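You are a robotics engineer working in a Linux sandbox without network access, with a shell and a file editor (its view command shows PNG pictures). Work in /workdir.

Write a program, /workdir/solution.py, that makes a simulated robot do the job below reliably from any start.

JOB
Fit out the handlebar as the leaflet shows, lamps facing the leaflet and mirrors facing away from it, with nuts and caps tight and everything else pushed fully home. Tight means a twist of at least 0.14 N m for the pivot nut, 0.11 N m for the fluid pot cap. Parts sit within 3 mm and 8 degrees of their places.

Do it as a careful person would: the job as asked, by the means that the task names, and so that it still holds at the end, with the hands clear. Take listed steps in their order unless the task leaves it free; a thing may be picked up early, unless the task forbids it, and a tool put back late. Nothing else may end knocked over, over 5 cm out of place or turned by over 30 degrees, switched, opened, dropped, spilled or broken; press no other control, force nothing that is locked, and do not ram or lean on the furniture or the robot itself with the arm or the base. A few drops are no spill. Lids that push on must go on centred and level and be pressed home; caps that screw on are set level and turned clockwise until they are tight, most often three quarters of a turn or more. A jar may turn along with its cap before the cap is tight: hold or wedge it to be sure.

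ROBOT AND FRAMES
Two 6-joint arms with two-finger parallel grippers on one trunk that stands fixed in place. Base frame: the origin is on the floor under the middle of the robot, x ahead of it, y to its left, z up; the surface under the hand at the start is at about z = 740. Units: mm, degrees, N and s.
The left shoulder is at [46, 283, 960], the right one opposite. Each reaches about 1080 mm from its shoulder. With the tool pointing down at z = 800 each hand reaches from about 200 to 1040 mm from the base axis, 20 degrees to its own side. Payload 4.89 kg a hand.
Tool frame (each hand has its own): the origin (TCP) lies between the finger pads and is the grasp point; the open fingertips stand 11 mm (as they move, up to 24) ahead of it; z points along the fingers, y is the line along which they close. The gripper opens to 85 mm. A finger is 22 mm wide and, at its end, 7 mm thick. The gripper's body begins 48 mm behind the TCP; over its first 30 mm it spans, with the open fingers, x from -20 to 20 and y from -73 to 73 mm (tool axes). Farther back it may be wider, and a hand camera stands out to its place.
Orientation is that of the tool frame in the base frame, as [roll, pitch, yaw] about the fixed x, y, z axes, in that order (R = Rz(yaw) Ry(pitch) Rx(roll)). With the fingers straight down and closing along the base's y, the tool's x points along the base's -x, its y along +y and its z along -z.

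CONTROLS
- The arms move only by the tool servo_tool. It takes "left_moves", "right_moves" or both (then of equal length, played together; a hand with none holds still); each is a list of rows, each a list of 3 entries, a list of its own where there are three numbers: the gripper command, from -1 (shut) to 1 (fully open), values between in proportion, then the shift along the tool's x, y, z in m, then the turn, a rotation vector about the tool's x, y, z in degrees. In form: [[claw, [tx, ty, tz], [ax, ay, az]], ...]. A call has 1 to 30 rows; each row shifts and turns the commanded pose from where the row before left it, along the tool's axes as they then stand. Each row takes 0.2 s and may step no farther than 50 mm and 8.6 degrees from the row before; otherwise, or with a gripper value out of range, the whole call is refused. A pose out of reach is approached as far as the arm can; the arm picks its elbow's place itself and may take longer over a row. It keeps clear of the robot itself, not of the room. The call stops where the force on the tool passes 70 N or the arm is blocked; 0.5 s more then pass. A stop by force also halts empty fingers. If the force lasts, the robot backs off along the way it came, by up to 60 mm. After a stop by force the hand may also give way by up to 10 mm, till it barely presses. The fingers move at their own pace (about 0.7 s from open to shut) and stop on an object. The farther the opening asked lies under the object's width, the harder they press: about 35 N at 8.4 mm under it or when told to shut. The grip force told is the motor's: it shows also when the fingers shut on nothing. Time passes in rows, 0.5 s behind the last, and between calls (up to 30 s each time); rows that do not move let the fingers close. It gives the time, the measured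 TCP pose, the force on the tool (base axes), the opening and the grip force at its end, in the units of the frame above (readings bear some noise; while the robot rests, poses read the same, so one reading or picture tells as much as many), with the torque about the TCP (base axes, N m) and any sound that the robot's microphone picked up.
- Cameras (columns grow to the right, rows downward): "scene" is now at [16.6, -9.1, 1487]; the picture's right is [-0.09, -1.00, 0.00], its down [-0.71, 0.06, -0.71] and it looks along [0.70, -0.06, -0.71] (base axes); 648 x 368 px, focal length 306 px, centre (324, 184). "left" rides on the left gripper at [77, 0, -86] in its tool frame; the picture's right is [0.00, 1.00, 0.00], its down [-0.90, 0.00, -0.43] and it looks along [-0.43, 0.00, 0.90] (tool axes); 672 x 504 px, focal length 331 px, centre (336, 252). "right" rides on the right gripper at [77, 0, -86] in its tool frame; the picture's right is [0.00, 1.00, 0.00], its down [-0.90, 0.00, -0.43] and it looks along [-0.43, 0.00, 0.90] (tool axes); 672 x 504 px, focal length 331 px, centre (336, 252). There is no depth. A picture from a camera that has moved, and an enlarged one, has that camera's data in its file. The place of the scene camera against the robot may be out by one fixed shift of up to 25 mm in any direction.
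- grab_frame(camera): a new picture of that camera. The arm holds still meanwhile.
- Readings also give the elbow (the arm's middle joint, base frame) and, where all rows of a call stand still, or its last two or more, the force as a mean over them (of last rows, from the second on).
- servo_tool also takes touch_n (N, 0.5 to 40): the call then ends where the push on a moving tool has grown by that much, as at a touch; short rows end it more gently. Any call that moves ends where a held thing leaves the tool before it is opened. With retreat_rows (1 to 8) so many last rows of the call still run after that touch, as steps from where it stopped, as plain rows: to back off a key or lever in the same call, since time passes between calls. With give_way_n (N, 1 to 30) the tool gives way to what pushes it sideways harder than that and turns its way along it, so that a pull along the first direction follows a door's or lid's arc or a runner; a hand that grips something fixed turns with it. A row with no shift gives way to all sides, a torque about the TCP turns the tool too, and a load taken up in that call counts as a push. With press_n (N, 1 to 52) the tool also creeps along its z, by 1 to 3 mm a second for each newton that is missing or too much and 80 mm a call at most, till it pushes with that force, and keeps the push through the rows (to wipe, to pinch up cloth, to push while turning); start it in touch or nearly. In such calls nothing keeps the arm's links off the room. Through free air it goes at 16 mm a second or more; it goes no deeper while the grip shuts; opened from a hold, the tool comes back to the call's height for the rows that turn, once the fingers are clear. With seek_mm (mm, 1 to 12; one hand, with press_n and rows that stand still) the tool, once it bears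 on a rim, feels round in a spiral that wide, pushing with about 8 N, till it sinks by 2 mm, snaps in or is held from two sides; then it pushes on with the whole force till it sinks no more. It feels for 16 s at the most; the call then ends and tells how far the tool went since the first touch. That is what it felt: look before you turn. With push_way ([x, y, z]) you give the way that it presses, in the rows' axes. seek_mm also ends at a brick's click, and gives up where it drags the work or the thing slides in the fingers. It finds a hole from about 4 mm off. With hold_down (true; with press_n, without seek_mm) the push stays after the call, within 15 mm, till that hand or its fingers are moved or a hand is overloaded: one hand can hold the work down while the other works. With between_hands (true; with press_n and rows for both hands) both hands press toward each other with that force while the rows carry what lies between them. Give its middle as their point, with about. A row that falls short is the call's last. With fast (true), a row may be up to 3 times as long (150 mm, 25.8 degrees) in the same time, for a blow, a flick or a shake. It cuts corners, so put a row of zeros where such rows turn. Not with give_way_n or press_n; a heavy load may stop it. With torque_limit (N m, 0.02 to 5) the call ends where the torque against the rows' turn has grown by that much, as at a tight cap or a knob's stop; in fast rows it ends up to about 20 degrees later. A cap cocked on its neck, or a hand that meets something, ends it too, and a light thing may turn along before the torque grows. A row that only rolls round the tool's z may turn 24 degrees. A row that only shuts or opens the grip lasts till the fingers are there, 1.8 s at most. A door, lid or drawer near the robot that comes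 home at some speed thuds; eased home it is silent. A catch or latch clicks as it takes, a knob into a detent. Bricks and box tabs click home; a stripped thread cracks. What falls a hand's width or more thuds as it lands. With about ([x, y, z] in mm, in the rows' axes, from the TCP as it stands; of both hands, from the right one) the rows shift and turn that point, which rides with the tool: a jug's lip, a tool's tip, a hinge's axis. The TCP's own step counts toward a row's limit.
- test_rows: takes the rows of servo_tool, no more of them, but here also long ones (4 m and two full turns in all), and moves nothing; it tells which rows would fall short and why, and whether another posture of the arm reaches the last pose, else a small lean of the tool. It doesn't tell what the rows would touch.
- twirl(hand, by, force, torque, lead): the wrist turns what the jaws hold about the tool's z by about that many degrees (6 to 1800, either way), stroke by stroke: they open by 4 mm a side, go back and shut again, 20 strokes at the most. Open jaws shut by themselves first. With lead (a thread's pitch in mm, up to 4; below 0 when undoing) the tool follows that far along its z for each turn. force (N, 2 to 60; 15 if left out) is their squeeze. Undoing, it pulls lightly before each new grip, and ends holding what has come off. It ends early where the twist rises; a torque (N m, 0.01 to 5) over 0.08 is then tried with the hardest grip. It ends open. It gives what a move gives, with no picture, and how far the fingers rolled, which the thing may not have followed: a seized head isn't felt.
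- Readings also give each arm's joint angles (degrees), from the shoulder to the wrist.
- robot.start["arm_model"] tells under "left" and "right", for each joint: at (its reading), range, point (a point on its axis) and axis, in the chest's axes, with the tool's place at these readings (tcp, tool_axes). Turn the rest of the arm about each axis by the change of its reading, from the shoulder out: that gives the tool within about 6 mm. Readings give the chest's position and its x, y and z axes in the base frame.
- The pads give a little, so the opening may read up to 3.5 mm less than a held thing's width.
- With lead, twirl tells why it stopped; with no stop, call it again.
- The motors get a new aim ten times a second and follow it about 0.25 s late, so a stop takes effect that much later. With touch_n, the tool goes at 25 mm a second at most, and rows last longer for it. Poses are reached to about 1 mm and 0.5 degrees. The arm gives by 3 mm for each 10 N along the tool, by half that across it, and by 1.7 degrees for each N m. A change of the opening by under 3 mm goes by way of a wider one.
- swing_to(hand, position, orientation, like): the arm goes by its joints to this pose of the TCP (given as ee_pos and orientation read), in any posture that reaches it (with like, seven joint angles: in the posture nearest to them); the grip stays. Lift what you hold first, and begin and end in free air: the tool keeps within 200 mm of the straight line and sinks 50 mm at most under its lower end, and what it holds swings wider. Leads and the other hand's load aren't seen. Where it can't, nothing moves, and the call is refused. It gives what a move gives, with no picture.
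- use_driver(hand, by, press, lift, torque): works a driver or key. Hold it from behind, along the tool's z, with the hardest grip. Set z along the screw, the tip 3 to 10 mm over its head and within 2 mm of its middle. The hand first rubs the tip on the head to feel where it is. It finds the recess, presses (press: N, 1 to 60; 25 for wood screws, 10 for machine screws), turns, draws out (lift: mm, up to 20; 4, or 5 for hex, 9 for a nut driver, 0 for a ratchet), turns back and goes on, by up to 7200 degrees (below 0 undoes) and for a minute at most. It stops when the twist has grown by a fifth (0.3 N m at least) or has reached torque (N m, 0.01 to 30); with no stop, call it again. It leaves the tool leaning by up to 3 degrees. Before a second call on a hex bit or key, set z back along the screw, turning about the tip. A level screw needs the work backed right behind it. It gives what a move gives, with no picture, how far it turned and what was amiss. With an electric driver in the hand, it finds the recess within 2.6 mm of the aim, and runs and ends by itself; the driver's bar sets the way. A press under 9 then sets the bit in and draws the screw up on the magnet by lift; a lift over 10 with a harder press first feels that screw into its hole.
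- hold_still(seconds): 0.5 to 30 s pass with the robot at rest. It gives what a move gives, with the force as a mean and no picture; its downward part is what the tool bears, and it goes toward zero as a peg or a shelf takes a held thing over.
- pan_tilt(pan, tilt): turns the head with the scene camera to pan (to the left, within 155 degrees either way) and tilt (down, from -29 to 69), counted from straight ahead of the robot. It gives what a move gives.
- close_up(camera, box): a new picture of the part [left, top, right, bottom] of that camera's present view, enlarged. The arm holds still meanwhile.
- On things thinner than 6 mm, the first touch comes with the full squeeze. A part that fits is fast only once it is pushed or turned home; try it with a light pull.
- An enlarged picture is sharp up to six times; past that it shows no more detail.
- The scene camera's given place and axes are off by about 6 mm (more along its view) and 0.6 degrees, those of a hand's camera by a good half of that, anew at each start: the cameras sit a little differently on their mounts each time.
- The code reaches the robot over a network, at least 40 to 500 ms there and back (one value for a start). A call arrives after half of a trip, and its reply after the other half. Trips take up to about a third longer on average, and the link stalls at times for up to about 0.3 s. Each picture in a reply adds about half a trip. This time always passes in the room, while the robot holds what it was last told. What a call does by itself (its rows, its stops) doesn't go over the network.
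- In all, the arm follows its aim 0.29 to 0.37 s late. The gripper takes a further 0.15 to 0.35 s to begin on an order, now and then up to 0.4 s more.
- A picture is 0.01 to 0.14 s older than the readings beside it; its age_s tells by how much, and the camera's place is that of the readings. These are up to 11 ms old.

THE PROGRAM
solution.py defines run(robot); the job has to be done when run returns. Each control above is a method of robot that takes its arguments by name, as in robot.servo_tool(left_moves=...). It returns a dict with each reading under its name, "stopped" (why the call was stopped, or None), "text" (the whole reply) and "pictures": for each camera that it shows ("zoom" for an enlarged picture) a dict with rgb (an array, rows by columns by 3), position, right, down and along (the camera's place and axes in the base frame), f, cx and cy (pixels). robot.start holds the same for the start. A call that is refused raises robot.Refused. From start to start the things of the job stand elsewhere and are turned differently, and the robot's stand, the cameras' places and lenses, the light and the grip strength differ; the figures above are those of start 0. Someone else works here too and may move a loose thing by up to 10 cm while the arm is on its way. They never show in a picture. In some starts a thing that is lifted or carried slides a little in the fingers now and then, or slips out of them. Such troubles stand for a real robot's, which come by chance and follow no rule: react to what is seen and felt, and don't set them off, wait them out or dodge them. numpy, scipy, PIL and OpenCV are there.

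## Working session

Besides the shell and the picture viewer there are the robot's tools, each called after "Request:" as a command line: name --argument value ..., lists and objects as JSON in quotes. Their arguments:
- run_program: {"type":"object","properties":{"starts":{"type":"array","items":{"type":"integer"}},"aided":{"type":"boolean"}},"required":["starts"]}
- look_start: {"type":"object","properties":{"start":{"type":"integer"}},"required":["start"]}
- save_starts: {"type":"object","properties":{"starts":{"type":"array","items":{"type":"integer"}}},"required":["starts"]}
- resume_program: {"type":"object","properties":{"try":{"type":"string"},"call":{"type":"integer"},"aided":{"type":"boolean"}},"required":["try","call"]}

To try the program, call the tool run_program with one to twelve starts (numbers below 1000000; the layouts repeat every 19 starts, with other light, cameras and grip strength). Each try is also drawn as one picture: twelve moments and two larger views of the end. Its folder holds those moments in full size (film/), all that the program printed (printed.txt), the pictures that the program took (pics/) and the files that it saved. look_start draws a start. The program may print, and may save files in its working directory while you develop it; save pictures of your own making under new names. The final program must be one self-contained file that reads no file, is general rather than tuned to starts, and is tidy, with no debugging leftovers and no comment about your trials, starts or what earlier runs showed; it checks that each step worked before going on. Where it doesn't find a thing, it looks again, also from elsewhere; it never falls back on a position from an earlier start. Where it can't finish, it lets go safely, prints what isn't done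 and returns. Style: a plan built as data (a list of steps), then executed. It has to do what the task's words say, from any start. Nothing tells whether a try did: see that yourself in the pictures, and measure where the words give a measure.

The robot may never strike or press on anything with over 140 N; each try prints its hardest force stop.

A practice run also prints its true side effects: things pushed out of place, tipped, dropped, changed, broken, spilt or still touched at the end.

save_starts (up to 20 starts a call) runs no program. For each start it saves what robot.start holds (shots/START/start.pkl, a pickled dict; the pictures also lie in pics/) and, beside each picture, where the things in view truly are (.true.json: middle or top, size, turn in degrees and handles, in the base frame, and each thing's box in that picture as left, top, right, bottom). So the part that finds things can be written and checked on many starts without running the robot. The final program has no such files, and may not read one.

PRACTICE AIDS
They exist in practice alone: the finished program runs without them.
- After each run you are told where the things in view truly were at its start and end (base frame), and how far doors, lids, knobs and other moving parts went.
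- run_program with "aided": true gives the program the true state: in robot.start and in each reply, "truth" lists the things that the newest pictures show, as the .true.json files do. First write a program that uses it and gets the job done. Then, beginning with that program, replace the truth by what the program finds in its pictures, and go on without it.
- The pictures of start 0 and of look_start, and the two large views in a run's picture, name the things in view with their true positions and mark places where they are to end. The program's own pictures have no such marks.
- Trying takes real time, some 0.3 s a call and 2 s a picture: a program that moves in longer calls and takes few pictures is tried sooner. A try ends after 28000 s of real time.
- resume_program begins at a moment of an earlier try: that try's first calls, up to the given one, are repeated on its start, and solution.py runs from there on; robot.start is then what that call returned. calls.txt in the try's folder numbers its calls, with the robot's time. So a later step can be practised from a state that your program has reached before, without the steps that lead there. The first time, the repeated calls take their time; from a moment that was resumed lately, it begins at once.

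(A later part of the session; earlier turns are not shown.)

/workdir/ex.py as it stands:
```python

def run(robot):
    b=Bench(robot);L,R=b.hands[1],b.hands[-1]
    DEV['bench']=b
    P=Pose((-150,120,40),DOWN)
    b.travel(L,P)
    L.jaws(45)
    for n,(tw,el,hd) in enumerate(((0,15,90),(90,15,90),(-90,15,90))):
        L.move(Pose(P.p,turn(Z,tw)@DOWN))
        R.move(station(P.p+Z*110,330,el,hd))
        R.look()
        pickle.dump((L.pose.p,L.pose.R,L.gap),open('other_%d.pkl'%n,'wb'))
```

Request:
run_program --starts '[200,201,202,203,204,205,206,207,208,209]' --aided false

```text
start 200: the program ran to its end; ended at 2979 s after 594 calls; force stops 0; side effects: none; picture: runs/030_start200/film.png
truly, at the start (base frame, mm): ribbed grip middle [579.0, 258.0, 764.0], turned 180.0 degrees; brake lever middle [660.0, 148.0, 755.0], turned 90.0 degrees; ribbed grip middle [579.0, -338.0, 764.0], turned 0.0 degrees; brake lever middle [630.0, -237.0, 748.0], turned -90.0 degrees; bar-end weight middle [580.0, 376.0, 764.0], turned -180.0 degrees; yellow-button switch pod middle [542.0, 116.0, 764.0], turned 178.0 degrees; bar-end weight middle [580.0, -456.0, 764.0], turned 0.0 degrees; red-button switch pod middle [564.0, -201.0, 766.0], turned -7.0 degrees; handlebar mirror middle [846.0, 340.0, 836.0], turned -90.0 degrees; pivot nut middle [604.0, 59.0, 750.0], turned -109.0 degrees; fluid pot cap middle [638.0, -17.0, 747.0], turned -83.0 degrees; indicator lamp middle [659.0, 388.0, 770.0], turned -90.0 degrees; handlebar mirror middle [846.0, -420.0, 836.0], turned -90.0 degrees; pivot nut middle [645.0, -102.0, 750.0], turned -86.0 degrees; fluid pot cap middle [549.0, -114.0, 747.0], turned -76.0 degrees; indicator lamp middle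 [659.0, -468.0, 770.0], turned -90.0 degrees
truly, at the end (base frame, mm): ribbed grip middle [740.0, 201.0, 839.0], turned -180.0 degrees; brake lever middle [800.0, 161.0, 840.0], turned 92.0 degrees; ribbed grip middle [740.0, -280.0, 839.0], turned 0.0 degrees; brake lever middle [800.0, -241.0, 840.0], turned -91.0 degrees; bar-end weight middle [740.0, 264.0, 840.0], turned 180.0 degrees; yellow-button switch pod middle [738.0, 126.0, 842.0], turned 180.0 degrees; bar-end weight middle [740.0, -344.0, 840.0], turned 0.0 degrees; red-button switch pod middle [738.0, -206.0, 844.0], turned 0.0 degrees; handlebar mirror middle [846.0, 340.0, 836.0], turned -90.0 degrees; pivot nut middle [796.0, 88.0, 856.0], turned -125.0 degrees; fluid pot cap middle [740.0, 40.0, 875.0], turned -137.0 degrees; indicator lamp middle [799.0, 32.0, 850.0], turned -90.0 degrees; handlebar mirror middle [846.0, -420.0, 836.0], turned -90.0 degrees; pivot nut middle [796.0, -168.0, 856.0], turned -103.0 degrees; fluid pot cap middle [740.0, -120.0, 875.0], turned -70.0 degrees; indicator lamp middle [799.0, -112.0, 850.0], turned -90.0 degrees
display: stopped in row 16 (right hand): the held thing left the tool; the commanded pose is now the measured one
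display: the fingers cannot get at it
display: the fingers cannot get at it
display: the fingers cannot get at it
display: the fingers cannot get at it
Stopped: a part would not go on
Not done: display, left mirror, right mirror

start 201: the program ran to its end; ended at 1371 s after 389 calls; force stops 0; side effects: none; picture: runs/030_start201/film.png
truly, at the start (base frame, mm): ribbed grip middle [579.0, 258.0, 764.0], turned 180.0 degrees; brake lever middle [661.0, 150.0, 755.0], turned 90.0 degrees; ribbed grip middle [579.0, -338.0, 764.0], turned 0.0 degrees; brake lever middle [651.0, -229.0, 755.0], turned -94.0 degrees; bar-end weight middle [580.0, 376.0, 764.0], turned -180.0 degrees; yellow-button switch pod middle [581.0, 112.0, 764.0], turned 170.0 degrees; bar-end weight middle [580.0, -456.0, 764.0], turned 0.0 degrees; red-button switch pod middle [550.0, -221.0, 766.0], turned -6.0 degrees; handlebar mirror middle [846.0, 340.0, 836.0], turned -90.0 degrees; pivot nut middle [638.0, -6.0, 750.0], turned -76.0 degrees; fluid pot cap middle [587.0, 12.0, 747.0], turned -81.0 degrees; indicator lamp middle [659.0, 388.0, 770.0], turned -90.0 degrees; handlebar mirror middle [846.0, -420.0, 836.0], turned -90.0 degrees; pivot nut middle [631.0, -71.0, 750.0], turned -99.0 degrees; fluid pot cap middle [534.0, -58.0, 747.0], turned -94.0 degrees; indicator lamp middle [659.0, -468.0, 770.0], turned -90.0 degrees
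truly, at the end (base frame, mm): ribbed grip middle [740.0, 202.0, 839.0], turned -180.0 degrees; brake lever middle [799.0, 161.0, 840.0], turned 92.0 degrees; ribbed grip middle [740.0, -280.0, 839.0], turned 0.0 degrees; brake lever middle [801.0, -241.0, 840.0], turned -90.0 degrees; bar-end weight middle [740.0, 264.0, 840.0], turned -180.0 degrees; yellow-button switch pod middle [738.0, 126.0, 842.0], turned -180.0 degrees; bar-end weight middle [740.0, -344.0, 840.0], turned 0.0 degrees; red-button switch pod middle [738.0, -206.0, 844.0], turned 0.0 degrees; handlebar mirror middle [741.0, 88.0, 945.0], turned -90.0 degrees; fluid pot cap middle [740.0, 40.0, 875.0], turned -73.0 degrees; indicator lamp middle [799.0, 32.0, 850.0], turned -90.0 degrees; handlebar mirror middle [741.0, -168.0, 945.0], turned -90.0 degrees; pivot nut middle [796.0, -168.0, 856.0], turned -117.0 degrees; fluid pot cap middle [740.0, -120.0, 875.0], turned -56.0 degrees; indicator lamp middle [799.0, -112.0, 850.0], turned -91.0 degrees; blue key middle [688.0, -40.0, 837.0], turned -90.0 degrees
The handlebar is fitted out.

start 202: the program ran to its end; ended at 1625 s after 407 calls; force stops 0; side effects: none; picture: runs/030_start202/film.png
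truly, at the start (base frame, mm): ribbed grip middle [579.0, 258.0, 764.0], turned 180.0 degrees; brake lever middle [659.0, 146.0, 755.0], turned 89.0 degrees; ribbed grip middle [579.0, -338.0, 764.0], turned 0.0 degrees; brake lever middle [648.0, -226.0, 755.0], turned -97.0 degrees; bar-end weight middle [580.0, 376.0, 764.0], turned -180.0 degrees; yellow-button switch pod middle [556.0, 141.0, 764.0], turned 167.0 degrees; bar-end weight middle [580.0, -456.0, 764.0], turned 0.0 degrees; red-button switch pod middle [571.0, -196.0, 766.0], turned 0.0 degrees; handlebar mirror middle [846.0, 340.0, 836.0], turned -90.0 degrees; pivot nut middle [715.0, 91.0, 750.0], turned -103.0 degrees; fluid pot cap middle [584.0, 34.0, 747.0], turned -98.0 degrees; indicator lamp middle [659.0, 388.0, 770.0], turned -90.0 degrees; handlebar mirror middle [846.0, -420.0, 836.0], turned -90.0 degrees; pivot nut middle [537.0, -121.0, 750.0], turned -85.0 degrees; fluid pot cap middle [593.0, -106.0, 747.0], turned -78.0 degrees; indicator lamp middle [659.0, -468.0, 770.0], turned -90.0 degrees
truly, at the end (base frame, mm): ribbed grip middle [740.0, 201.0, 839.0], turned 180.0 degrees; brake lever middle [800.0, 161.0, 840.0], turned 91.0 degrees; ribbed grip middle [740.0, -280.0, 839.0], turned 0.0 degrees; brake lever middle [800.0, -241.0, 840.0], turned -91.0 degrees; bar-end weight middle [740.0, 264.0, 840.0], turned 180.0 degrees; yellow-button switch pod middle [738.0, 126.0, 842.0], turned 180.0 degrees; bar-end weight middle [740.0, -344.0, 840.0], turned 0.0 degrees; red-button switch pod middle [738.0, -206.0, 844.0], turned 0.0 degrees; handlebar mirror middle [741.0, 88.0, 945.0], turned -90.0 degrees; pivot nut middle [796.0, 88.0, 856.0], turned 142.0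 degrees; fluid pot cap middle [740.0, 40.0, 875.0], turned -94.0 degrees; indicator lamp middle [799.0, 32.0, 850.0], turned -90.0 degrees; handlebar mirror middle [741.0, -168.0, 945.0], turned -90.0 degrees; pivot nut middle [796.0, -168.0, 856.0], turned -106.0 degrees; fluid pot cap middle [740.0, -120.0, 875.0], turned -73.0 degrees; indicator lamp middle [799.0, -112.0, 850.0], turned -90.0 degrees
The handlebar is fitted out.

start 203: the program ran to its end; ended at 2349 s after 472 calls; force stops 0; side effects: none; picture: runs/030_start203/film.png
truly, at the start (base frame, mm): ribbed grip middle [579.0, 258.0, 764.0], turned 180.0 degrees; brake lever middle [660.0, 148.0, 755.0], turned 90.0 degrees; ribbed grip middle [579.0, -338.0, 764.0], turned 0.0 degrees; brake lever middle [650.0, -236.0, 755.0], turned -90.0 degrees; bar-end weight middle [580.0, 376.0, 764.0], turned -180.0 degrees; yellow-button switch pod middle [598.0, 110.0, 764.0], turned -176.0 degrees; bar-end weight middle [580.0, -456.0, 764.0], turned 0.0 degrees; red-button switch pod middle [559.0, -223.0, 766.0], turned 5.0 degrees; handlebar mirror middle [846.0, 340.0, 836.0], turned -90.0 degrees; pivot nut middle [530.0, 74.0, 750.0], turned -99.0 degrees; fluid pot cap middle [582.0, 26.0, 747.0], turned -110.0 degrees; indicator lamp middle [659.0, 388.0, 770.0], turned -90.0 degrees; handlebar mirror middle [846.0, -420.0, 836.0], turned -90.0 degrees; pivot nut middle [591.0, -147.0, 750.0], turned -88.0 degrees; fluid pot cap middle [643.0, -57.0, 747.0], turned -59.0 degrees; indicator lamp middle [659.0, -468.0, 770.0], turned -90.0 degrees
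truly, at the end (base frame, mm): ribbed grip middle [740.0, 200.0, 839.0], turned -180.0 degrees; brake lever middle [800.0, 161.0, 840.0], turned 91.0 degrees; ribbed grip middle [740.0, -281.0, 839.0], turned 0.0 degrees; brake lever middle [800.0, -241.0, 840.0], turned -91.0 degrees; bar-end weight middle [740.0, 264.0, 840.0], turned 180.0 degrees; yellow-button switch pod middle [738.0, 126.0, 842.0], turned 180.0 degrees; bar-end weight middle [740.0, -344.0, 840.0], turned 0.0 degrees; red-button switch pod middle [739.0, -206.0, 844.0], turned 0.0 degrees; handlebar mirror middle [741.0, 88.0, 945.0], turned -90.0 degrees; fluid pot cap middle [740.0, 40.0, 875.0], turned -112.0 degrees; indicator lamp middle [799.0, 32.0, 850.0], turned -90.0 degrees; handlebar mirror middle [741.0, -168.0, 945.0], turned -90.0 degrees; pivot nut middle [796.0, -168.0, 856.0], turned -160.0 degrees; fluid pot cap middle [740.0, -120.0, 875.0], turned 2.0 degrees; indicator lamp middle [799.0, -112.0, 850.0], turned -90.0 degrees; blue key middle [688.0, -40.0, 837.0], turned -90.0 degrees
right switch pod: the hand met something on the way to it
left nut: it is not fully home
left nut: it does not come tight
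left nut: it has jammed on its thread
The handlebar is fitted out.

start 204: the program ran to its end; ended at 1434 s after 376 calls; force stops 0; side effects: none; picture: runs/030_start204/film.png
truly, at the start (base frame, mm): ribbed grip middle [579.0, 258.0, 764.0], turned 180.0 degrees; brake lever middle [660.0, 148.0, 755.0], turned 90.0 degrees; ribbed grip middle [579.0, -338.0, 764.0], turned 0.0 degrees; brake lever middle [651.0, -228.0, 755.0], turned -94.0 degrees; bar-end weight middle [580.0, 376.0, 764.0], turned -180.0 degrees; yellow-button switch pod middle [574.0, 124.0, 764.0], turned 178.0 degrees; bar-end weight middle [580.0, -456.0, 764.0], turned 0.0 degrees; red-button switch pod middle [576.0, -206.0, 766.0], turned -8.0 degrees; handlebar mirror middle [846.0, 340.0, 836.0], turned -90.0 degrees; pivot nut middle [631.0, -32.0, 750.0], turned -89.0 degrees; fluid pot cap middle [554.0, 61.0, 747.0], turned -84.0 degrees; indicator lamp middle [659.0, 388.0, 770.0], turned -90.0 degrees; handlebar mirror middle [846.0, -420.0, 836.0], turned -90.0 degrees; pivot nut middle [643.0, -93.0, 750.0], turned -107.0 degrees; fluid pot cap middle [564.0, -97.0, 747.0], turned -121.0 degrees; indicator lamp middle [659.0, -468.0, 770.0], turned -90.0 degrees
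truly, at the end (base frame, mm): ribbed grip middle [740.0, 200.0, 839.0], turned -180.0 degrees; brake lever middle [800.0, 161.0, 840.0], turned 92.0 degrees; ribbed grip middle [740.0, -280.0, 839.0], turned 0.0 degrees; brake lever middle [800.0, -241.0, 840.0], turned -91.0 degrees; bar-end weight middle [740.0, 264.0, 840.0], turned 180.0 degrees; yellow-button switch pod middle [738.0, 126.0, 842.0], turned -180.0 degrees; bar-end weight middle [740.0, -344.0, 840.0], turned 0.0 degrees; red-button switch pod middle [738.0, -206.0, 844.0], turned 0.0 degrees; handlebar mirror middle [741.0, 88.0, 945.0], turned -90.0 degrees; fluid pot cap middle [740.0, 40.0, 875.0], turned -83.0 degrees; indicator lamp middle [799.0, 32.0, 850.0], turned -90.0 degrees; handlebar mirror middle [741.0, -168.0, 945.0], turned -90.0 degrees; pivot nut middle [796.0, -168.0, 856.0], turned -130.0 degrees; fluid pot cap middle [740.0, -120.0, 875.0], turned -115.0 degrees; indicator lamp middle [799.0, -112.0, 850.0], turned -90.0 degrees; blue key middle [688.0, -40.0, 837.0], turned -90.0 degrees
The handlebar is fitted out.

start 205: the program ran to its end; ended at 1092 s after 286 calls; force stops 0; side effects: none; picture: runs/030_start205/film.png
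truly, at the start (base frame, mm): ribbed grip middle [579.0, 258.0, 764.0], turned 180.0 degrees; brake lever middle [660.0, 148.0, 755.0], turned 90.0 degrees; ribbed grip middle [579.0, -338.0, 764.0], turned 0.0 degrees; brake lever middle [651.0, -228.0, 755.0], turned -94.0 degrees; bar-end weight middle [580.0, 376.0, 764.0], turned -180.0 degrees; yellow-button switch pod middle [547.0, 117.0, 764.0], turned -171.0 degrees; bar-end weight middle [580.0, -456.0, 764.0], turned 0.0 degrees; red-button switch pod middle [564.0, -215.0, 766.0], turned 16.0 degrees; handlebar mirror middle [846.0, 340.0, 836.0], turned -90.0 degrees; pivot nut middle [607.0, 80.0, 750.0], turned -58.0 degrees; fluid pot cap middle [596.0, 29.0, 747.0], turned -94.0 degrees; indicator lamp middle [659.0, 388.0, 770.0], turned -90.0 degrees; handlebar mirror middle [846.0, -420.0, 836.0], turned -90.0 degrees; pivot nut middle [634.0, -42.0, 750.0], turned -97.0 degrees; fluid pot cap middle [542.0, -120.0, 747.0], turned -105.0 degrees; indicator lamp middle [659.0, -468.0, 770.0], turned -90.0 degrees
truly, at the end (base frame, mm): ribbed grip middle [740.0, 201.0, 839.0], turned -180.0 degrees; brake lever middle [800.0, 161.0, 840.0], turned 92.0 degrees; ribbed grip middle [740.0, -280.0, 839.0], turned 0.0 degrees; brake lever middle [801.0, -240.0, 835.0], turned -90.0 degrees; bar-end weight middle [740.0, 264.0, 840.0], turned -180.0 degrees; yellow-button switch pod middle [738.0, 126.0, 842.0], turned 180.0 degrees; bar-end weight middle [740.0, -344.0, 840.0], turned 0.0 degrees; red-button switch pod middle [739.0, -206.0, 844.0], turned 0.0 degrees; handlebar mirror middle [846.0, 340.0, 836.0], turned -90.0 degrees; pivot nut middle [796.0, 88.0, 856.0], turned -75.0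 degrees; fluid pot cap middle [596.0, 29.0, 747.0], turned -94.0 degrees; indicator lamp middle [659.0, 388.0, 770.0], turned -90.0 degrees; handlebar mirror middle [846.0, -420.0, 836.0], turned -90.0 degrees; pivot nut middle [753.0, -215.0, 750.0], turned 101.0 degrees; fluid pot cap middle [542.0, -120.0, 747.0], turned -105.0 degrees; indicator lamp middle [659.0, -468.0, 770.0], turned -90.0 degrees
right lever: stopped in row 9 (right hand): the held thing left the tool; the commanded pose is now the measured one
right nut: stopped in row 16 (right hand): the held thing left the tool; the commanded pose is now the measured one
right nut: the fingers cannot get at it
right nut: the fingers cannot get at it
right nut: the fingers cannot get at it
right nut: the fingers cannot get at it
Stopped: a part would not go on
Not done: key, display, headlamp, left cap, left indicator, left mirror, right nut, right cap, right indicator, right mirror

start 206: the program ran to its end; ended at 1443 s after 375 calls; force stops 0; side effects: none; picture: runs/030_start206/film.png
truly, at the start (base frame, mm): ribbed grip middle [579.0, 258.0, 764.0], turned 180.0 degrees; brake lever middle [660.0, 148.0, 755.0], turned 90.0 degrees; ribbed grip middle [579.0, -338.0, 764.0], turned 0.0 degrees; brake lever middle [648.0, -235.0, 755.0], turned -94.0 degrees; bar-end weight middle [580.0, 376.0, 764.0], turned -180.0 degrees; yellow-button switch pod middle [579.0, 146.0, 764.0], turned 172.0 degrees; bar-end weight middle [580.0, -456.0, 764.0], turned 0.0 degrees; red-button switch pod middle [551.0, -194.0, 766.0], turned 0.0 degrees; handlebar mirror middle [846.0, 340.0, 836.0], turned -90.0 degrees; pivot nut middle [579.0, 57.0, 750.0], turned -96.0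 degrees; fluid pot cap middle [610.0, 9.0, 747.0], turned -104.0 degrees; indicator lamp middle [659.0, 388.0, 770.0], turned -90.0 degrees; handlebar mirror middle [846.0, -420.0, 836.0], turned -90.0 degrees; pivot nut middle [635.0, -97.0, 750.0], turned -83.0 degrees; fluid pot cap middle [634.0, -44.0, 747.0], turned -97.0 degrees; indicator lamp middle [659.0, -468.0, 770.0], turned -90.0 degrees
truly, at the end (base frame, mm): ribbed grip middle [740.0, 200.0, 839.0], turned 180.0 degrees; brake lever middle [800.0, 161.0, 840.0], turned 91.0 degrees; ribbed grip middle [740.0, -280.0, 839.0], turned 0.0 degrees; brake lever middle [800.0, -241.0, 840.0], turned -91.0 degrees; bar-end weight middle [740.0, 264.0, 840.0], turned 180.0 degrees; yellow-button switch pod middle [738.0, 126.0, 842.0], turned 180.0 degrees; bar-end weight middle [740.0, -344.0, 840.0], turned 0.0 degrees; red-button switch pod middle [739.0, -206.0, 844.0], turned 0.0 degrees; handlebar mirror middle [741.0, 88.0, 945.0], turned -90.0 degrees; fluid pot cap middle [740.0, 40.0, 875.0], turned -96.0 degrees; indicator lamp middle [799.0, 32.0, 850.0], turned -90.0 degrees; handlebar mirror middle [741.0, -168.0, 945.0], turned -90.0 degrees; pivot nut middle [796.0, -168.0, 856.0], turned -96.0 degrees; fluid pot cap middle [740.0, -120.0, 875.0], turned -15.0 degrees; indicator lamp middle [799.0, -112.0, 850.0], turned -90.0 degrees; blue key middle [688.0, -40.0, 837.0], turned -90.0 degrees
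The handlebar is fitted out.

start 207: the program ran to its end; ended at 1844 s after 428 calls; force stops 0; side effects: none; picture: runs/030_start207/film.png
truly, at the start (base frame, mm): ribbed grip middle [579.0, 258.0, 764.0], turned 180.0 degrees; brake lever middle [660.0, 148.0, 755.0], turned 90.0 degrees; ribbed grip middle [579.0, -338.0, 764.0], turned 0.0 degrees; brake lever middle [651.0, -228.0, 755.0], turned -94.0 degrees; bar-end weight middle [580.0, 376.0, 764.0], turned -180.0 degrees; yellow-button switch pod middle [549.0, 148.0, 764.0], turned 165.0 degrees; bar-end weight middle [580.0, -456.0, 764.0], turned 0.0 degrees; red-button switch pod middle [561.0, -204.0, 766.0], turned -23.0 degrees; handlebar mirror middle [846.0, 340.0, 836.0], turned -90.0 degrees; pivot nut middle [559.0, 65.0, 750.0], turned -91.0 degrees; fluid pot cap middle [628.0, 21.0, 747.0], turned -56.0 degrees; indicator lamp middle [659.0, 388.0, 770.0], turned -90.0 degrees; handlebar mirror middle [846.0, -420.0, 836.0], turned -90.0 degrees; pivot nut middle [556.0, -136.0, 750.0], turned -115.0 degrees; fluid pot cap middle [622.0, -85.0, 747.0], turned -52.0 degrees; indicator lamp middle [659.0, -468.0, 770.0], turned -90.0 degrees
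truly, at the end (base frame, mm): ribbed grip middle [740.0, 200.0, 839.0], turned 180.0 degrees; brake lever middle [799.0, 161.0, 840.0], turned 92.0 degrees; ribbed grip middle [740.0, -280.0, 839.0], turned 0.0 degrees; brake lever middle [800.0, -241.0, 840.0], turned -91.0 degrees; bar-end weight middle [740.0, 264.0, 840.0], turned -180.0 degrees; yellow-button switch pod middle [738.0, 126.0, 842.0], turned -180.0 degrees; bar-end weight middle [740.0, -344.0, 840.0], turned 0.0 degrees; red-button switch pod middle [738.0, -206.0, 844.0], turned 0.0 degrees; handlebar mirror middle [741.0, 88.0, 945.0], turned -90.0 degrees; fluid pot cap middle [740.0, 40.0, 875.0], turned -44.0 degrees; indicator lamp middle [799.0, 32.0, 850.0], turned -89.0 degrees; handlebar mirror middle [741.0, -168.0, 945.0], turned -90.0 degrees; pivot nut middle [796.0, -168.0, 856.0], turned -126.0 degrees; fluid pot cap middle [740.0, -120.0, 875.0], turned -45.0 degrees; indicator lamp middle [799.0, -112.0, 850.0], turned -90.0 degrees; blue key middle [688.0, -40.0, 837.0], turned -90.0 degrees
display: stopped in row 9 (right hand): the held thing left the tool; the commanded pose is now the measured one
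The handlebar is fitted out.

start 208: the program ran to its end; ended at 1448 s after 381 calls; force stops 0; side effects: none; picture: runs/030_start208/film.png
truly, at the start (base frame, mm): ribbed grip middle [579.0, 258.0, 764.0], turned 180.0 degrees; brake lever middle [660.0, 148.0, 755.0], turned 90.0 degrees; ribbed grip middle [579.0, -338.0, 764.0], turned 0.0 degrees; brake lever middle [648.0, -225.0, 755.0], turned -96.0 degrees; bar-end weight middle [580.0, 376.0, 764.0], turned -180.0 degrees; yellow-button switch pod middle [551.0, 121.0, 764.0], turned 171.0 degrees; bar-end weight middle [580.0, -456.0, 764.0], turned 0.0 degrees; red-button switch pod middle [559.0, -194.0, 766.0], turned 0.0 degrees; handlebar mirror middle [846.0, 340.0, 836.0], turned -90.0 degrees; pivot nut middle [626.0, -48.0, 750.0], turned -94.0 degrees; fluid pot cap middle [573.0, 48.0, 747.0], turned -75.0 degrees; indicator lamp middle [659.0, 388.0, 770.0], turned -90.0 degrees; handlebar mirror middle [846.0, -420.0, 836.0], turned -90.0 degrees; pivot nut middle [650.0, -107.0, 750.0], turned -98.0 degrees; fluid pot cap middle [533.0, -42.0, 747.0], turned -92.0 degrees; indicator lamp middle [659.0, -468.0, 770.0], turned -90.0 degrees
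truly, at the end (base frame, mm): ribbed grip middle [740.0, 201.0, 839.0], turned -180.0 degrees; brake lever middle [800.0, 161.0, 840.0], turned 92.0 degrees; ribbed grip middle [740.0, -280.0, 839.0], turned 0.0 degrees; brake lever middle [800.0, -241.0, 840.0], turned -91.0 degrees; bar-end weight middle [740.0, 264.0, 840.0], turned 180.0 degrees; yellow-button switch pod middle [738.0, 126.0, 842.0], turned -180.0 degrees; bar-end weight middle [740.0, -344.0, 840.0], turned 0.0 degrees; red-button switch pod middle [739.0, -206.0, 844.0], turned 0.0 degrees; handlebar mirror middle [741.0, 88.0, 945.0], turned -90.0 degrees; fluid pot cap middle [740.0, 40.0, 875.0], turned -68.0 degrees; indicator lamp middle [799.0, 32.0, 850.0], turned -89.0 degrees; handlebar mirror middle [741.0, -168.0, 945.0], turned -90.0 degrees; pivot nut middle [796.0, -168.0, 856.0], turned -123.0 degrees; fluid pot cap middle [740.0, -120.0, 875.0], turned -41.0 degrees; indicator lamp middle [799.0, -112.0, 850.0], turned -90.0 degrees; blue key middle [688.0, -40.0, 837.0], turned -90.0 degrees
The handlebar is fitted out.

start 209: the program ran to its end; ended at 1575 s after 398 calls; force stops 0; side effects: none; picture: runs/030_start209/film.png
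truly, at the start (base frame, mm): ribbed grip middle [579.0, 258.0, 764.0], turned 180.0 degrees; brake lever middle [660.0, 148.0, 755.0], turned 90.0 degrees; ribbed grip middle [579.0, -338.0, 764.0], turned 0.0 degrees; brake lever middle [651.0, -228.0, 755.0], turned -94.0 degrees; bar-end weight middle [580.0, 376.0, 764.0], turned -180.0 degrees; yellow-button switch pod middle [551.0, 126.0, 764.0], turned -167.0 degrees; bar-end weight middle [580.0, -456.0, 764.0], turned 0.0 degrees; red-button switch pod middle [551.0, -198.0, 766.0], turned -4.0 degrees; handlebar mirror middle [846.0, 340.0, 836.0], turned -90.0 degrees; pivot nut middle [535.0, 5.0, 750.0], turned -73.0 degrees; fluid pot cap middle [635.0, -47.0, 747.0], turned -87.0 degrees; indicator lamp middle [659.0, 388.0, 770.0], turned -90.0 degrees; handlebar mirror middle [846.0, -420.0, 836.0], turned -90.0 degrees; pivot nut middle [634.0, -103.0, 750.0], turned -88.0 degrees; fluid pot cap middle [612.0, 21.0, 747.0], turned -64.0 degrees; indicator lamp middle [659.0, -468.0, 770.0], turned -90.0 degrees
truly, at the end (base frame, mm): ribbed grip middle [740.0, 200.0, 839.0], turned 180.0 degrees; brake lever middle [799.0, 161.0, 840.0], turned 92.0 degrees; ribbed grip middle [740.0, -280.0, 839.0], turned 0.0 degrees; brake lever middle [800.0, -241.0, 840.0], turned -91.0 degrees; bar-end weight middle [740.0, 264.0, 840.0], turned -180.0 degrees; yellow-button switch pod middle [738.0, 126.0, 842.0], turned -180.0 degrees; bar-end weight middle [740.0, -344.0, 840.0], turned 0.0 degrees; red-button switch pod middle [738.0, -206.0, 844.0], turned 0.0 degrees; handlebar mirror middle [741.0, 88.0, 945.0], turned -91.0 degrees; fluid pot cap middle [740.0, -120.0, 875.0], turned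 2.0 degrees; indicator lamp middle [799.0, 32.0, 850.0], turned -90.0 degrees; handlebar mirror middle [741.0, -168.0, 945.0], turned -90.0 degrees; pivot nut middle [796.0, -168.0, 856.0], turned -112.0 degrees; fluid pot cap middle [740.0, 40.0, 875.0], turned -60.0 degrees; indicator lamp middle [799.0, -112.0, 850.0], turned -90.0 degrees; blue key middle [688.0, -40.0, 837.0], turned -90.0 degrees
left lever: stopped in row 9 (left hand): the held thing left the tool; the commanded pose is now the measured one
The handlebar is fitted out.
```

View /workdir/runs/030_start200/film.png

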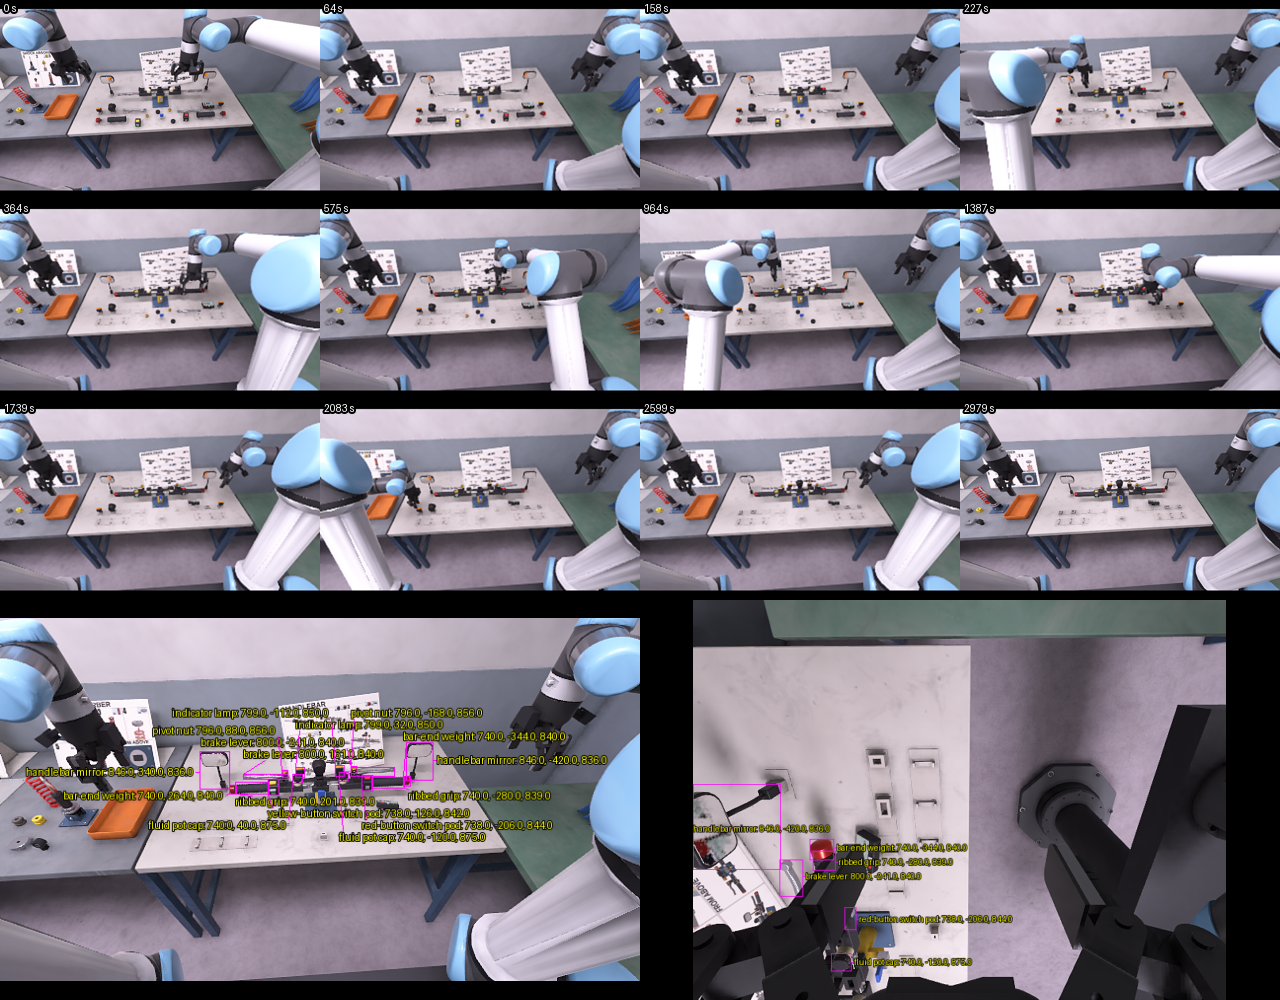

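View /workdir/runs/030_start205/film.png

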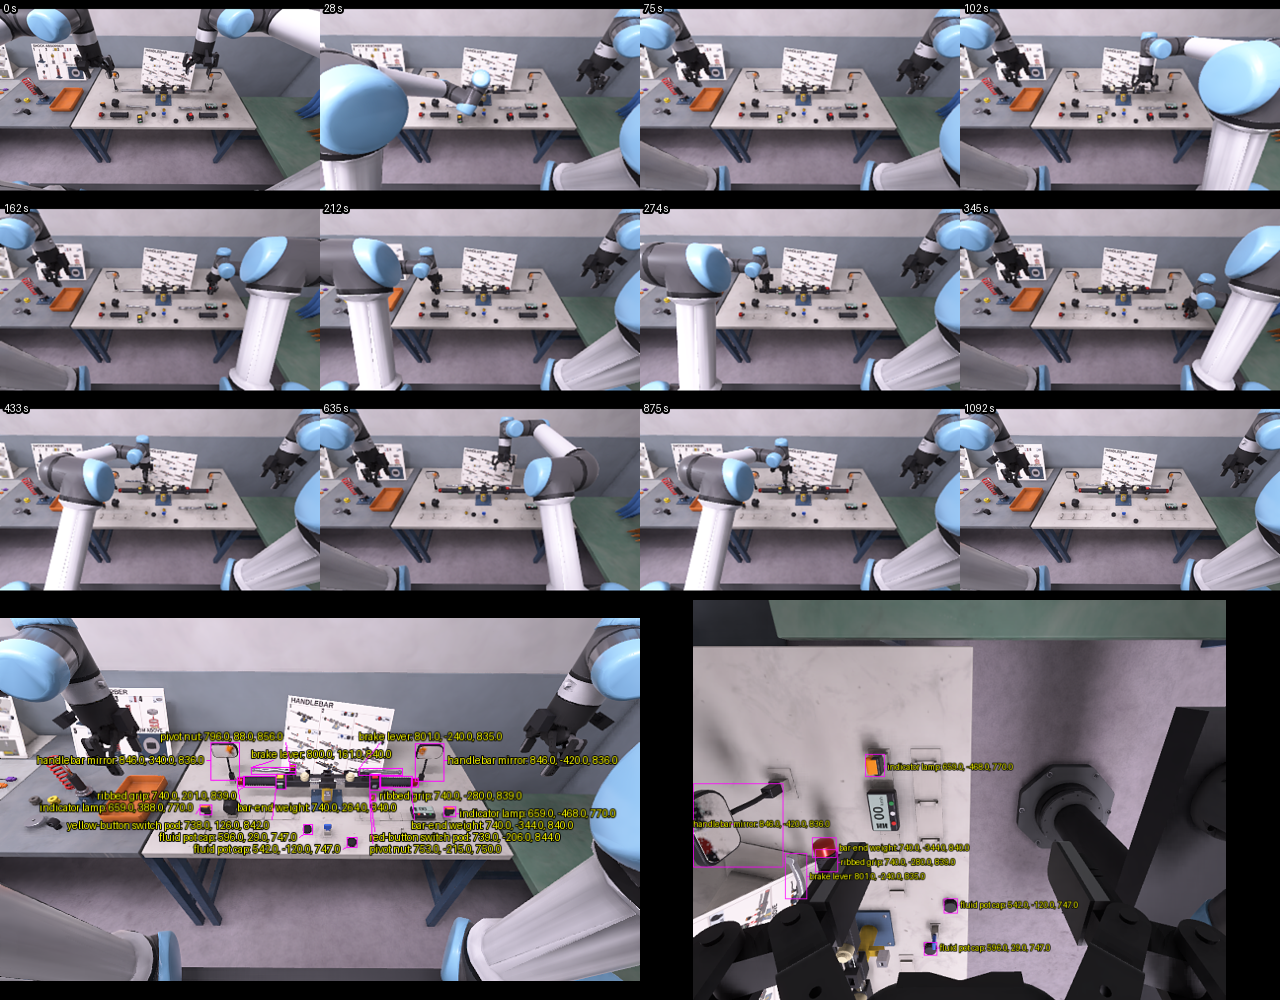

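```bash
cd /workdir; ls runs/030_start200 runs/030_start200/pics | head -20; ls runs/030_start200/pics | wc -l; grep -n "held thing" runs/030_start20*/calls.txt | cut -c1-250; sed -n 1,5p runs/030_start200/calls.txt | cut -c1-250; cat dev.py; cat mkresume.py
```

```text
runs/030_start200:
calls.txt
film
film.png
pics
printed.txt
solution.py

runs/030_start200/pics:
000_left.json
000_left.png
000_right.json
000_right.png
000_scene.json
000_scene.png
004_left.json
004_left.png
007_left.json
007_left.png
009_left.json
484
1 4.4 s servo_tool
2 8.1 s servo_tool
3 8.2 s grab_frame
4 15.7 s servo_tool
5 15.8 s grab_frame


# ================================================================ development hooks
import pickle, sys, time
DEV = dict(n=0, t=0, part=None, fit=None, t0=time.time())
TRUE = {'pod': 'switch pod', 'grip': 'ribbed grip', 'weight': 'weight', 'lever': 'lever', 'nut': 'nut', 'cap': 'cap', 'key': 'key',
        'display': 'display', 'indicator': 'indicator', 'headlamp': 'headl', 'mirror': 'mirror'}
def _f(P): return '%s %s' % (P.p.round(1).tolist(), np.degrees(Rotation.from_matrix(P.R).as_rotvec()).round(1).tolist()) if P else None
def say(*a): print('%4d' % DEV['t'], *a)
_read = Hand.read
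def read(self, reply):
    DEV['t'] = reply['time']; _read(self, reply)
    if reply.get('heard'): say('   heard', reply['heard'])
    if 'fingers rolled' in reply: say('      rolled', reply['fingers rolled'])
    if self.stopped and ('changed by as much' not in self.stopped or not (DEV['fit'] and DEV['fit'].hold)) and 'sank and bears' not in self.stopped: say('   STOP', self.stopped, _f(self.pose), self.gap)
Hand.read = read
def look(self, zoom=False):
    g = self.robot.close_up(camera=self.name, box=ZOOM_BOX) if zoom else self.robot.grab_frame(camera=self.name); pic = g['pictures']['zoom' if zoom else self.name]
    fr = sys._getframe(1); fr = fr.f_back if fr.f_code.co_name == 'look' else fr
    tag = 'zoom' if zoom else fr.f_code.co_name; F = DEV['fit']; DEV['n'] += 1
    pp = lambda P: (P.p, P.R) if P else None
    truth = []
    if F:
        est = F.held if F.hold else F.part.pose
        mid = self.frame.place(est.place((F.part.points.max(0) + F.part.points.min(0)) / 2)) if est else np.zeros(3)
        truth = [t for t in g.get('truth', []) if TRUE[F.part.name.split()[-1]] in t['name']]
        for t in sorted(truth, key=lambda t: np.linalg.norm(t['centre'] - mid))[:1 if est and tag not in ('check_home', 'out_of_line') else 0]:
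            say('   #%d %s true' % (DEV['n'], tag), t['centre'], t['yaw'], t['tilt'], 'minus est', (t['centre'] - mid).round(1).tolist() if est else '')
    pickle.dump(dict(hand=self.name, tag=tag, part=F.part.name if F else None, t=DEV['t'], tool=pp(self.pose), mount=pp(self.mount), frame=pp(self.frame), gap=self.gap,
                     hold=pp(F.hold) if F else None, spot=DEV.get('spot'), before=DEV.get('before'), truth=g.get('truth'), poses={n: pp(p.pose) for n, p in DEV['bench'].parts.items()},
                     jpg=cv2.imencode('.jpg', pic['rgb'][:, :, ::-1], [cv2.IMWRITE_JPEG_QUALITY, 97, cv2.IMWRITE_JPEG_SAMPLING_FACTOR, cv2.IMWRITE_JPEG_SAMPLING_FACTOR_444])[1],
                     pic={k: pic[k] for k in ('f', 'cx', 'cy')}), open('log_%03d.pkl' % DEV['n'], 'wb'))
    return View(pic, self.pose, self.mount, self.gap)
Hand.look = look
def wrap(cls, name, before=None, after=None):
    f = getattr(cls, name)
    def g(*a, **k):
        if before: before(*a, **k)
        r = f(*a, **k)
        if after: after(r, *a, **k)
        return r
    setattr(cls, name, g)
def _state(tag):
    def f(r, h, *a, **k):
        F = DEV['fit']
        if F and F.hold and F.part.home.apart(h.pose @ F.hold)[0] < F.part.run + 15:
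            say('  ', tag if 'seek_mm' not in k else 'seek', ((h.pose @ F.hold).p - F.part.home.p).round(1).tolist(), 'F', h.force.round().astype(int).tolist(), 'gap', h.gap, 'S' if h.stopped else '')
    return f
wrap(Hand, 'feel', after=_state('feel')); wrap(Hand, 'press', after=_state('press'))
wrap(Hand, 'unload', after=_state('unload'))
wrap(Hand, 'twirl', after=lambda r, h, *a: say('   twirl', a[0], r, a[2:], _f(h.pose), h.gap))
wrap(Hand, 'move', before=lambda h, *a, **k: DEV.update(goal=(a[-1][0] if isinstance(a[-1], tuple) else a[-1])),
     after=lambda r, h, *a, **k: h.pose.apart(DEV['goal'])[0] > 3 and say('   missed by', (h.pose.p - DEV['goal'].p).round(1).tolist(), h.force.round().tolist()))
wrap(Fitting, 'measure_hold', before=lambda F: DEV.update(h0=F.hold), after=lambda r, F: F.hold is not DEV['h0'] and say('   SLID', _f(F.hold @ DEV['h0'].inverse())))
_seen_near = Part.seen_near
def seen_near(self, view, pose):
    r = _seen_near(self, view, pose); say('   home? match %.2f short %.1f' % (match([view], self.solids, r), self.short(r))); return r
Part.seen_near = seen_near
wrap(Bench, '__init__', after=lambda r, b, *a: DEV.update(bench=b))
wrap(Bench, 'survey', after=lambda r, b, s: say('survey', _f(b.hands[s].frame), 'mount', _f(HAND_CAMERA.inverse() @ b.hands[s].mount), 'lost', [p.name for p in b.parts.values() if p.lost], 'real %d' % (time.time() - DEV['t0'])))
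wrap(Bench, 'search', before=lambda b, p: say('   SEARCH', p.name))
wrap(Bench, 'inspect', before=lambda b, h, p, s, bf: DEV.update(spot=s, before=(bf.p, bf.R), c0=time.process_time()),
     after=lambda r, b, h, p, s, bf: say('   inspected #%d' % DEV['n'], s.round().tolist(), '-> %.2f' % r[0], _f(r[1]), 'down', (-r[1].R[2]).round(2).tolist() if r[1] else '', 'cpu %d' % (time.process_time() - DEV['c0'])))
wrap(Bench, 'sight', after=lambda r, b, p, *a: say('   sighted', r[0].name, _f(p.pose), 'grasp cost', r[1].cost, 'lean', r[1].lean, 'w', r[1].width, 'tilt %d twist %d' % (tilt((p.pose @ r[1].tool).R), twist((p.pose @ r[1].tool).R))))
wrap(Fitting, 'hand_over', before=lambda F: say('   HAND OVER'), after=lambda r, F: say('   handed, gap', F.hand.gap))
wrap(Fitting, 'note_looks', after=lambda r, F: say('   looks %.2f' % F.likeness, _f(F.looks)))
wrap(Fitting, 'run', before=lambda F: (DEV.update(fit=F), say(F.part.name.upper(), 'real %d' % (time.time() - DEV['t0']))))
wrap(Fitting, 'set_down', before=lambda F, p=None: say('   SET DOWN', _f(p)), after=lambda r, F, p=None: say('   laid', _f(F.part.pose), 'down', (-F.part.pose.R[2]).round(2).tolist()))
wrap(Fitting, 'pick_up', after=lambda r, F: say('   picked gap', F.hand.gap))
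wrap(Fitting, 'out_of_line', after=lambda r, F, l: say('   lever out of line by %.1f' % r))
"""usage: mkresume.py rundir 'part name' [last part] -> ex.py ; prints the call to resume at"""
from lib import *
import sys,re
d,name=sys.argv[1:3];last=sys.argv[3] if len(sys.argv)>3 else None
L=loadrun(d);first=[e for e in L if e['part']][0];i=[k for k,e in enumerate(L) if e['part']==name][0]
pp=lambda P:(P.p.round(3).tolist(),P.R.round(6).tolist()) if P else None
hands={}
for h in ('left','right'):
    e=[e for e in L if e['hand']==h and e['n']<=max(L[i]['n'],15)][-1];hands[h]=(pp(e['frame']),pp(e['mount']))
t=[int(l.split()[0]) for l in open(d+'/printed.txt') if re.match(r' *\d+ '+name.upper()+' real',l)][0]
calls=[(int(l.split()[0]),float(l.split()[1]),l.split()[3]) for l in open(d+'/calls.txt') if l[0].isdigit()]
c=[c for c in calls if c[1]<t+1][-1];print('resume at',c)
open('ex.py','w').write(f'''
def restore(robot):
    b=Bench(robot);mk=lambda p:Pose(p[0],Rotation.from_matrix(p[1]).as_matrix()) if p else None
    for h in b.hands.values():
        h.frame,h.mount=map(mk,{hands!r}[h.name]);h.read(robot.start);h.aim=h.pose;h.opening=h.gap
    for n,p in { {n:pp(p) for n,p in first['poses'].items()} !r}.items():
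        b.parts[n].pose=mk(p)
        if p: b.note_place(b.parts[n])
    for n,p in { {n:pp(p) for n,p in L[i]['poses'].items()} !r}.items():
        q=b.parts[n];q.pose=mk(p);q.lost=not p;q.fitted=bool(p) and q.pose.apart(q.home)[0]<.1
    return b
def run(robot):
    b=restore(robot);names=[s for _,s in PLAN]
    for action,subject in PLAN[names.index({name!r}):names.index({last!r})+1 if {last!r} else None]: action(b,subject)
''')
```

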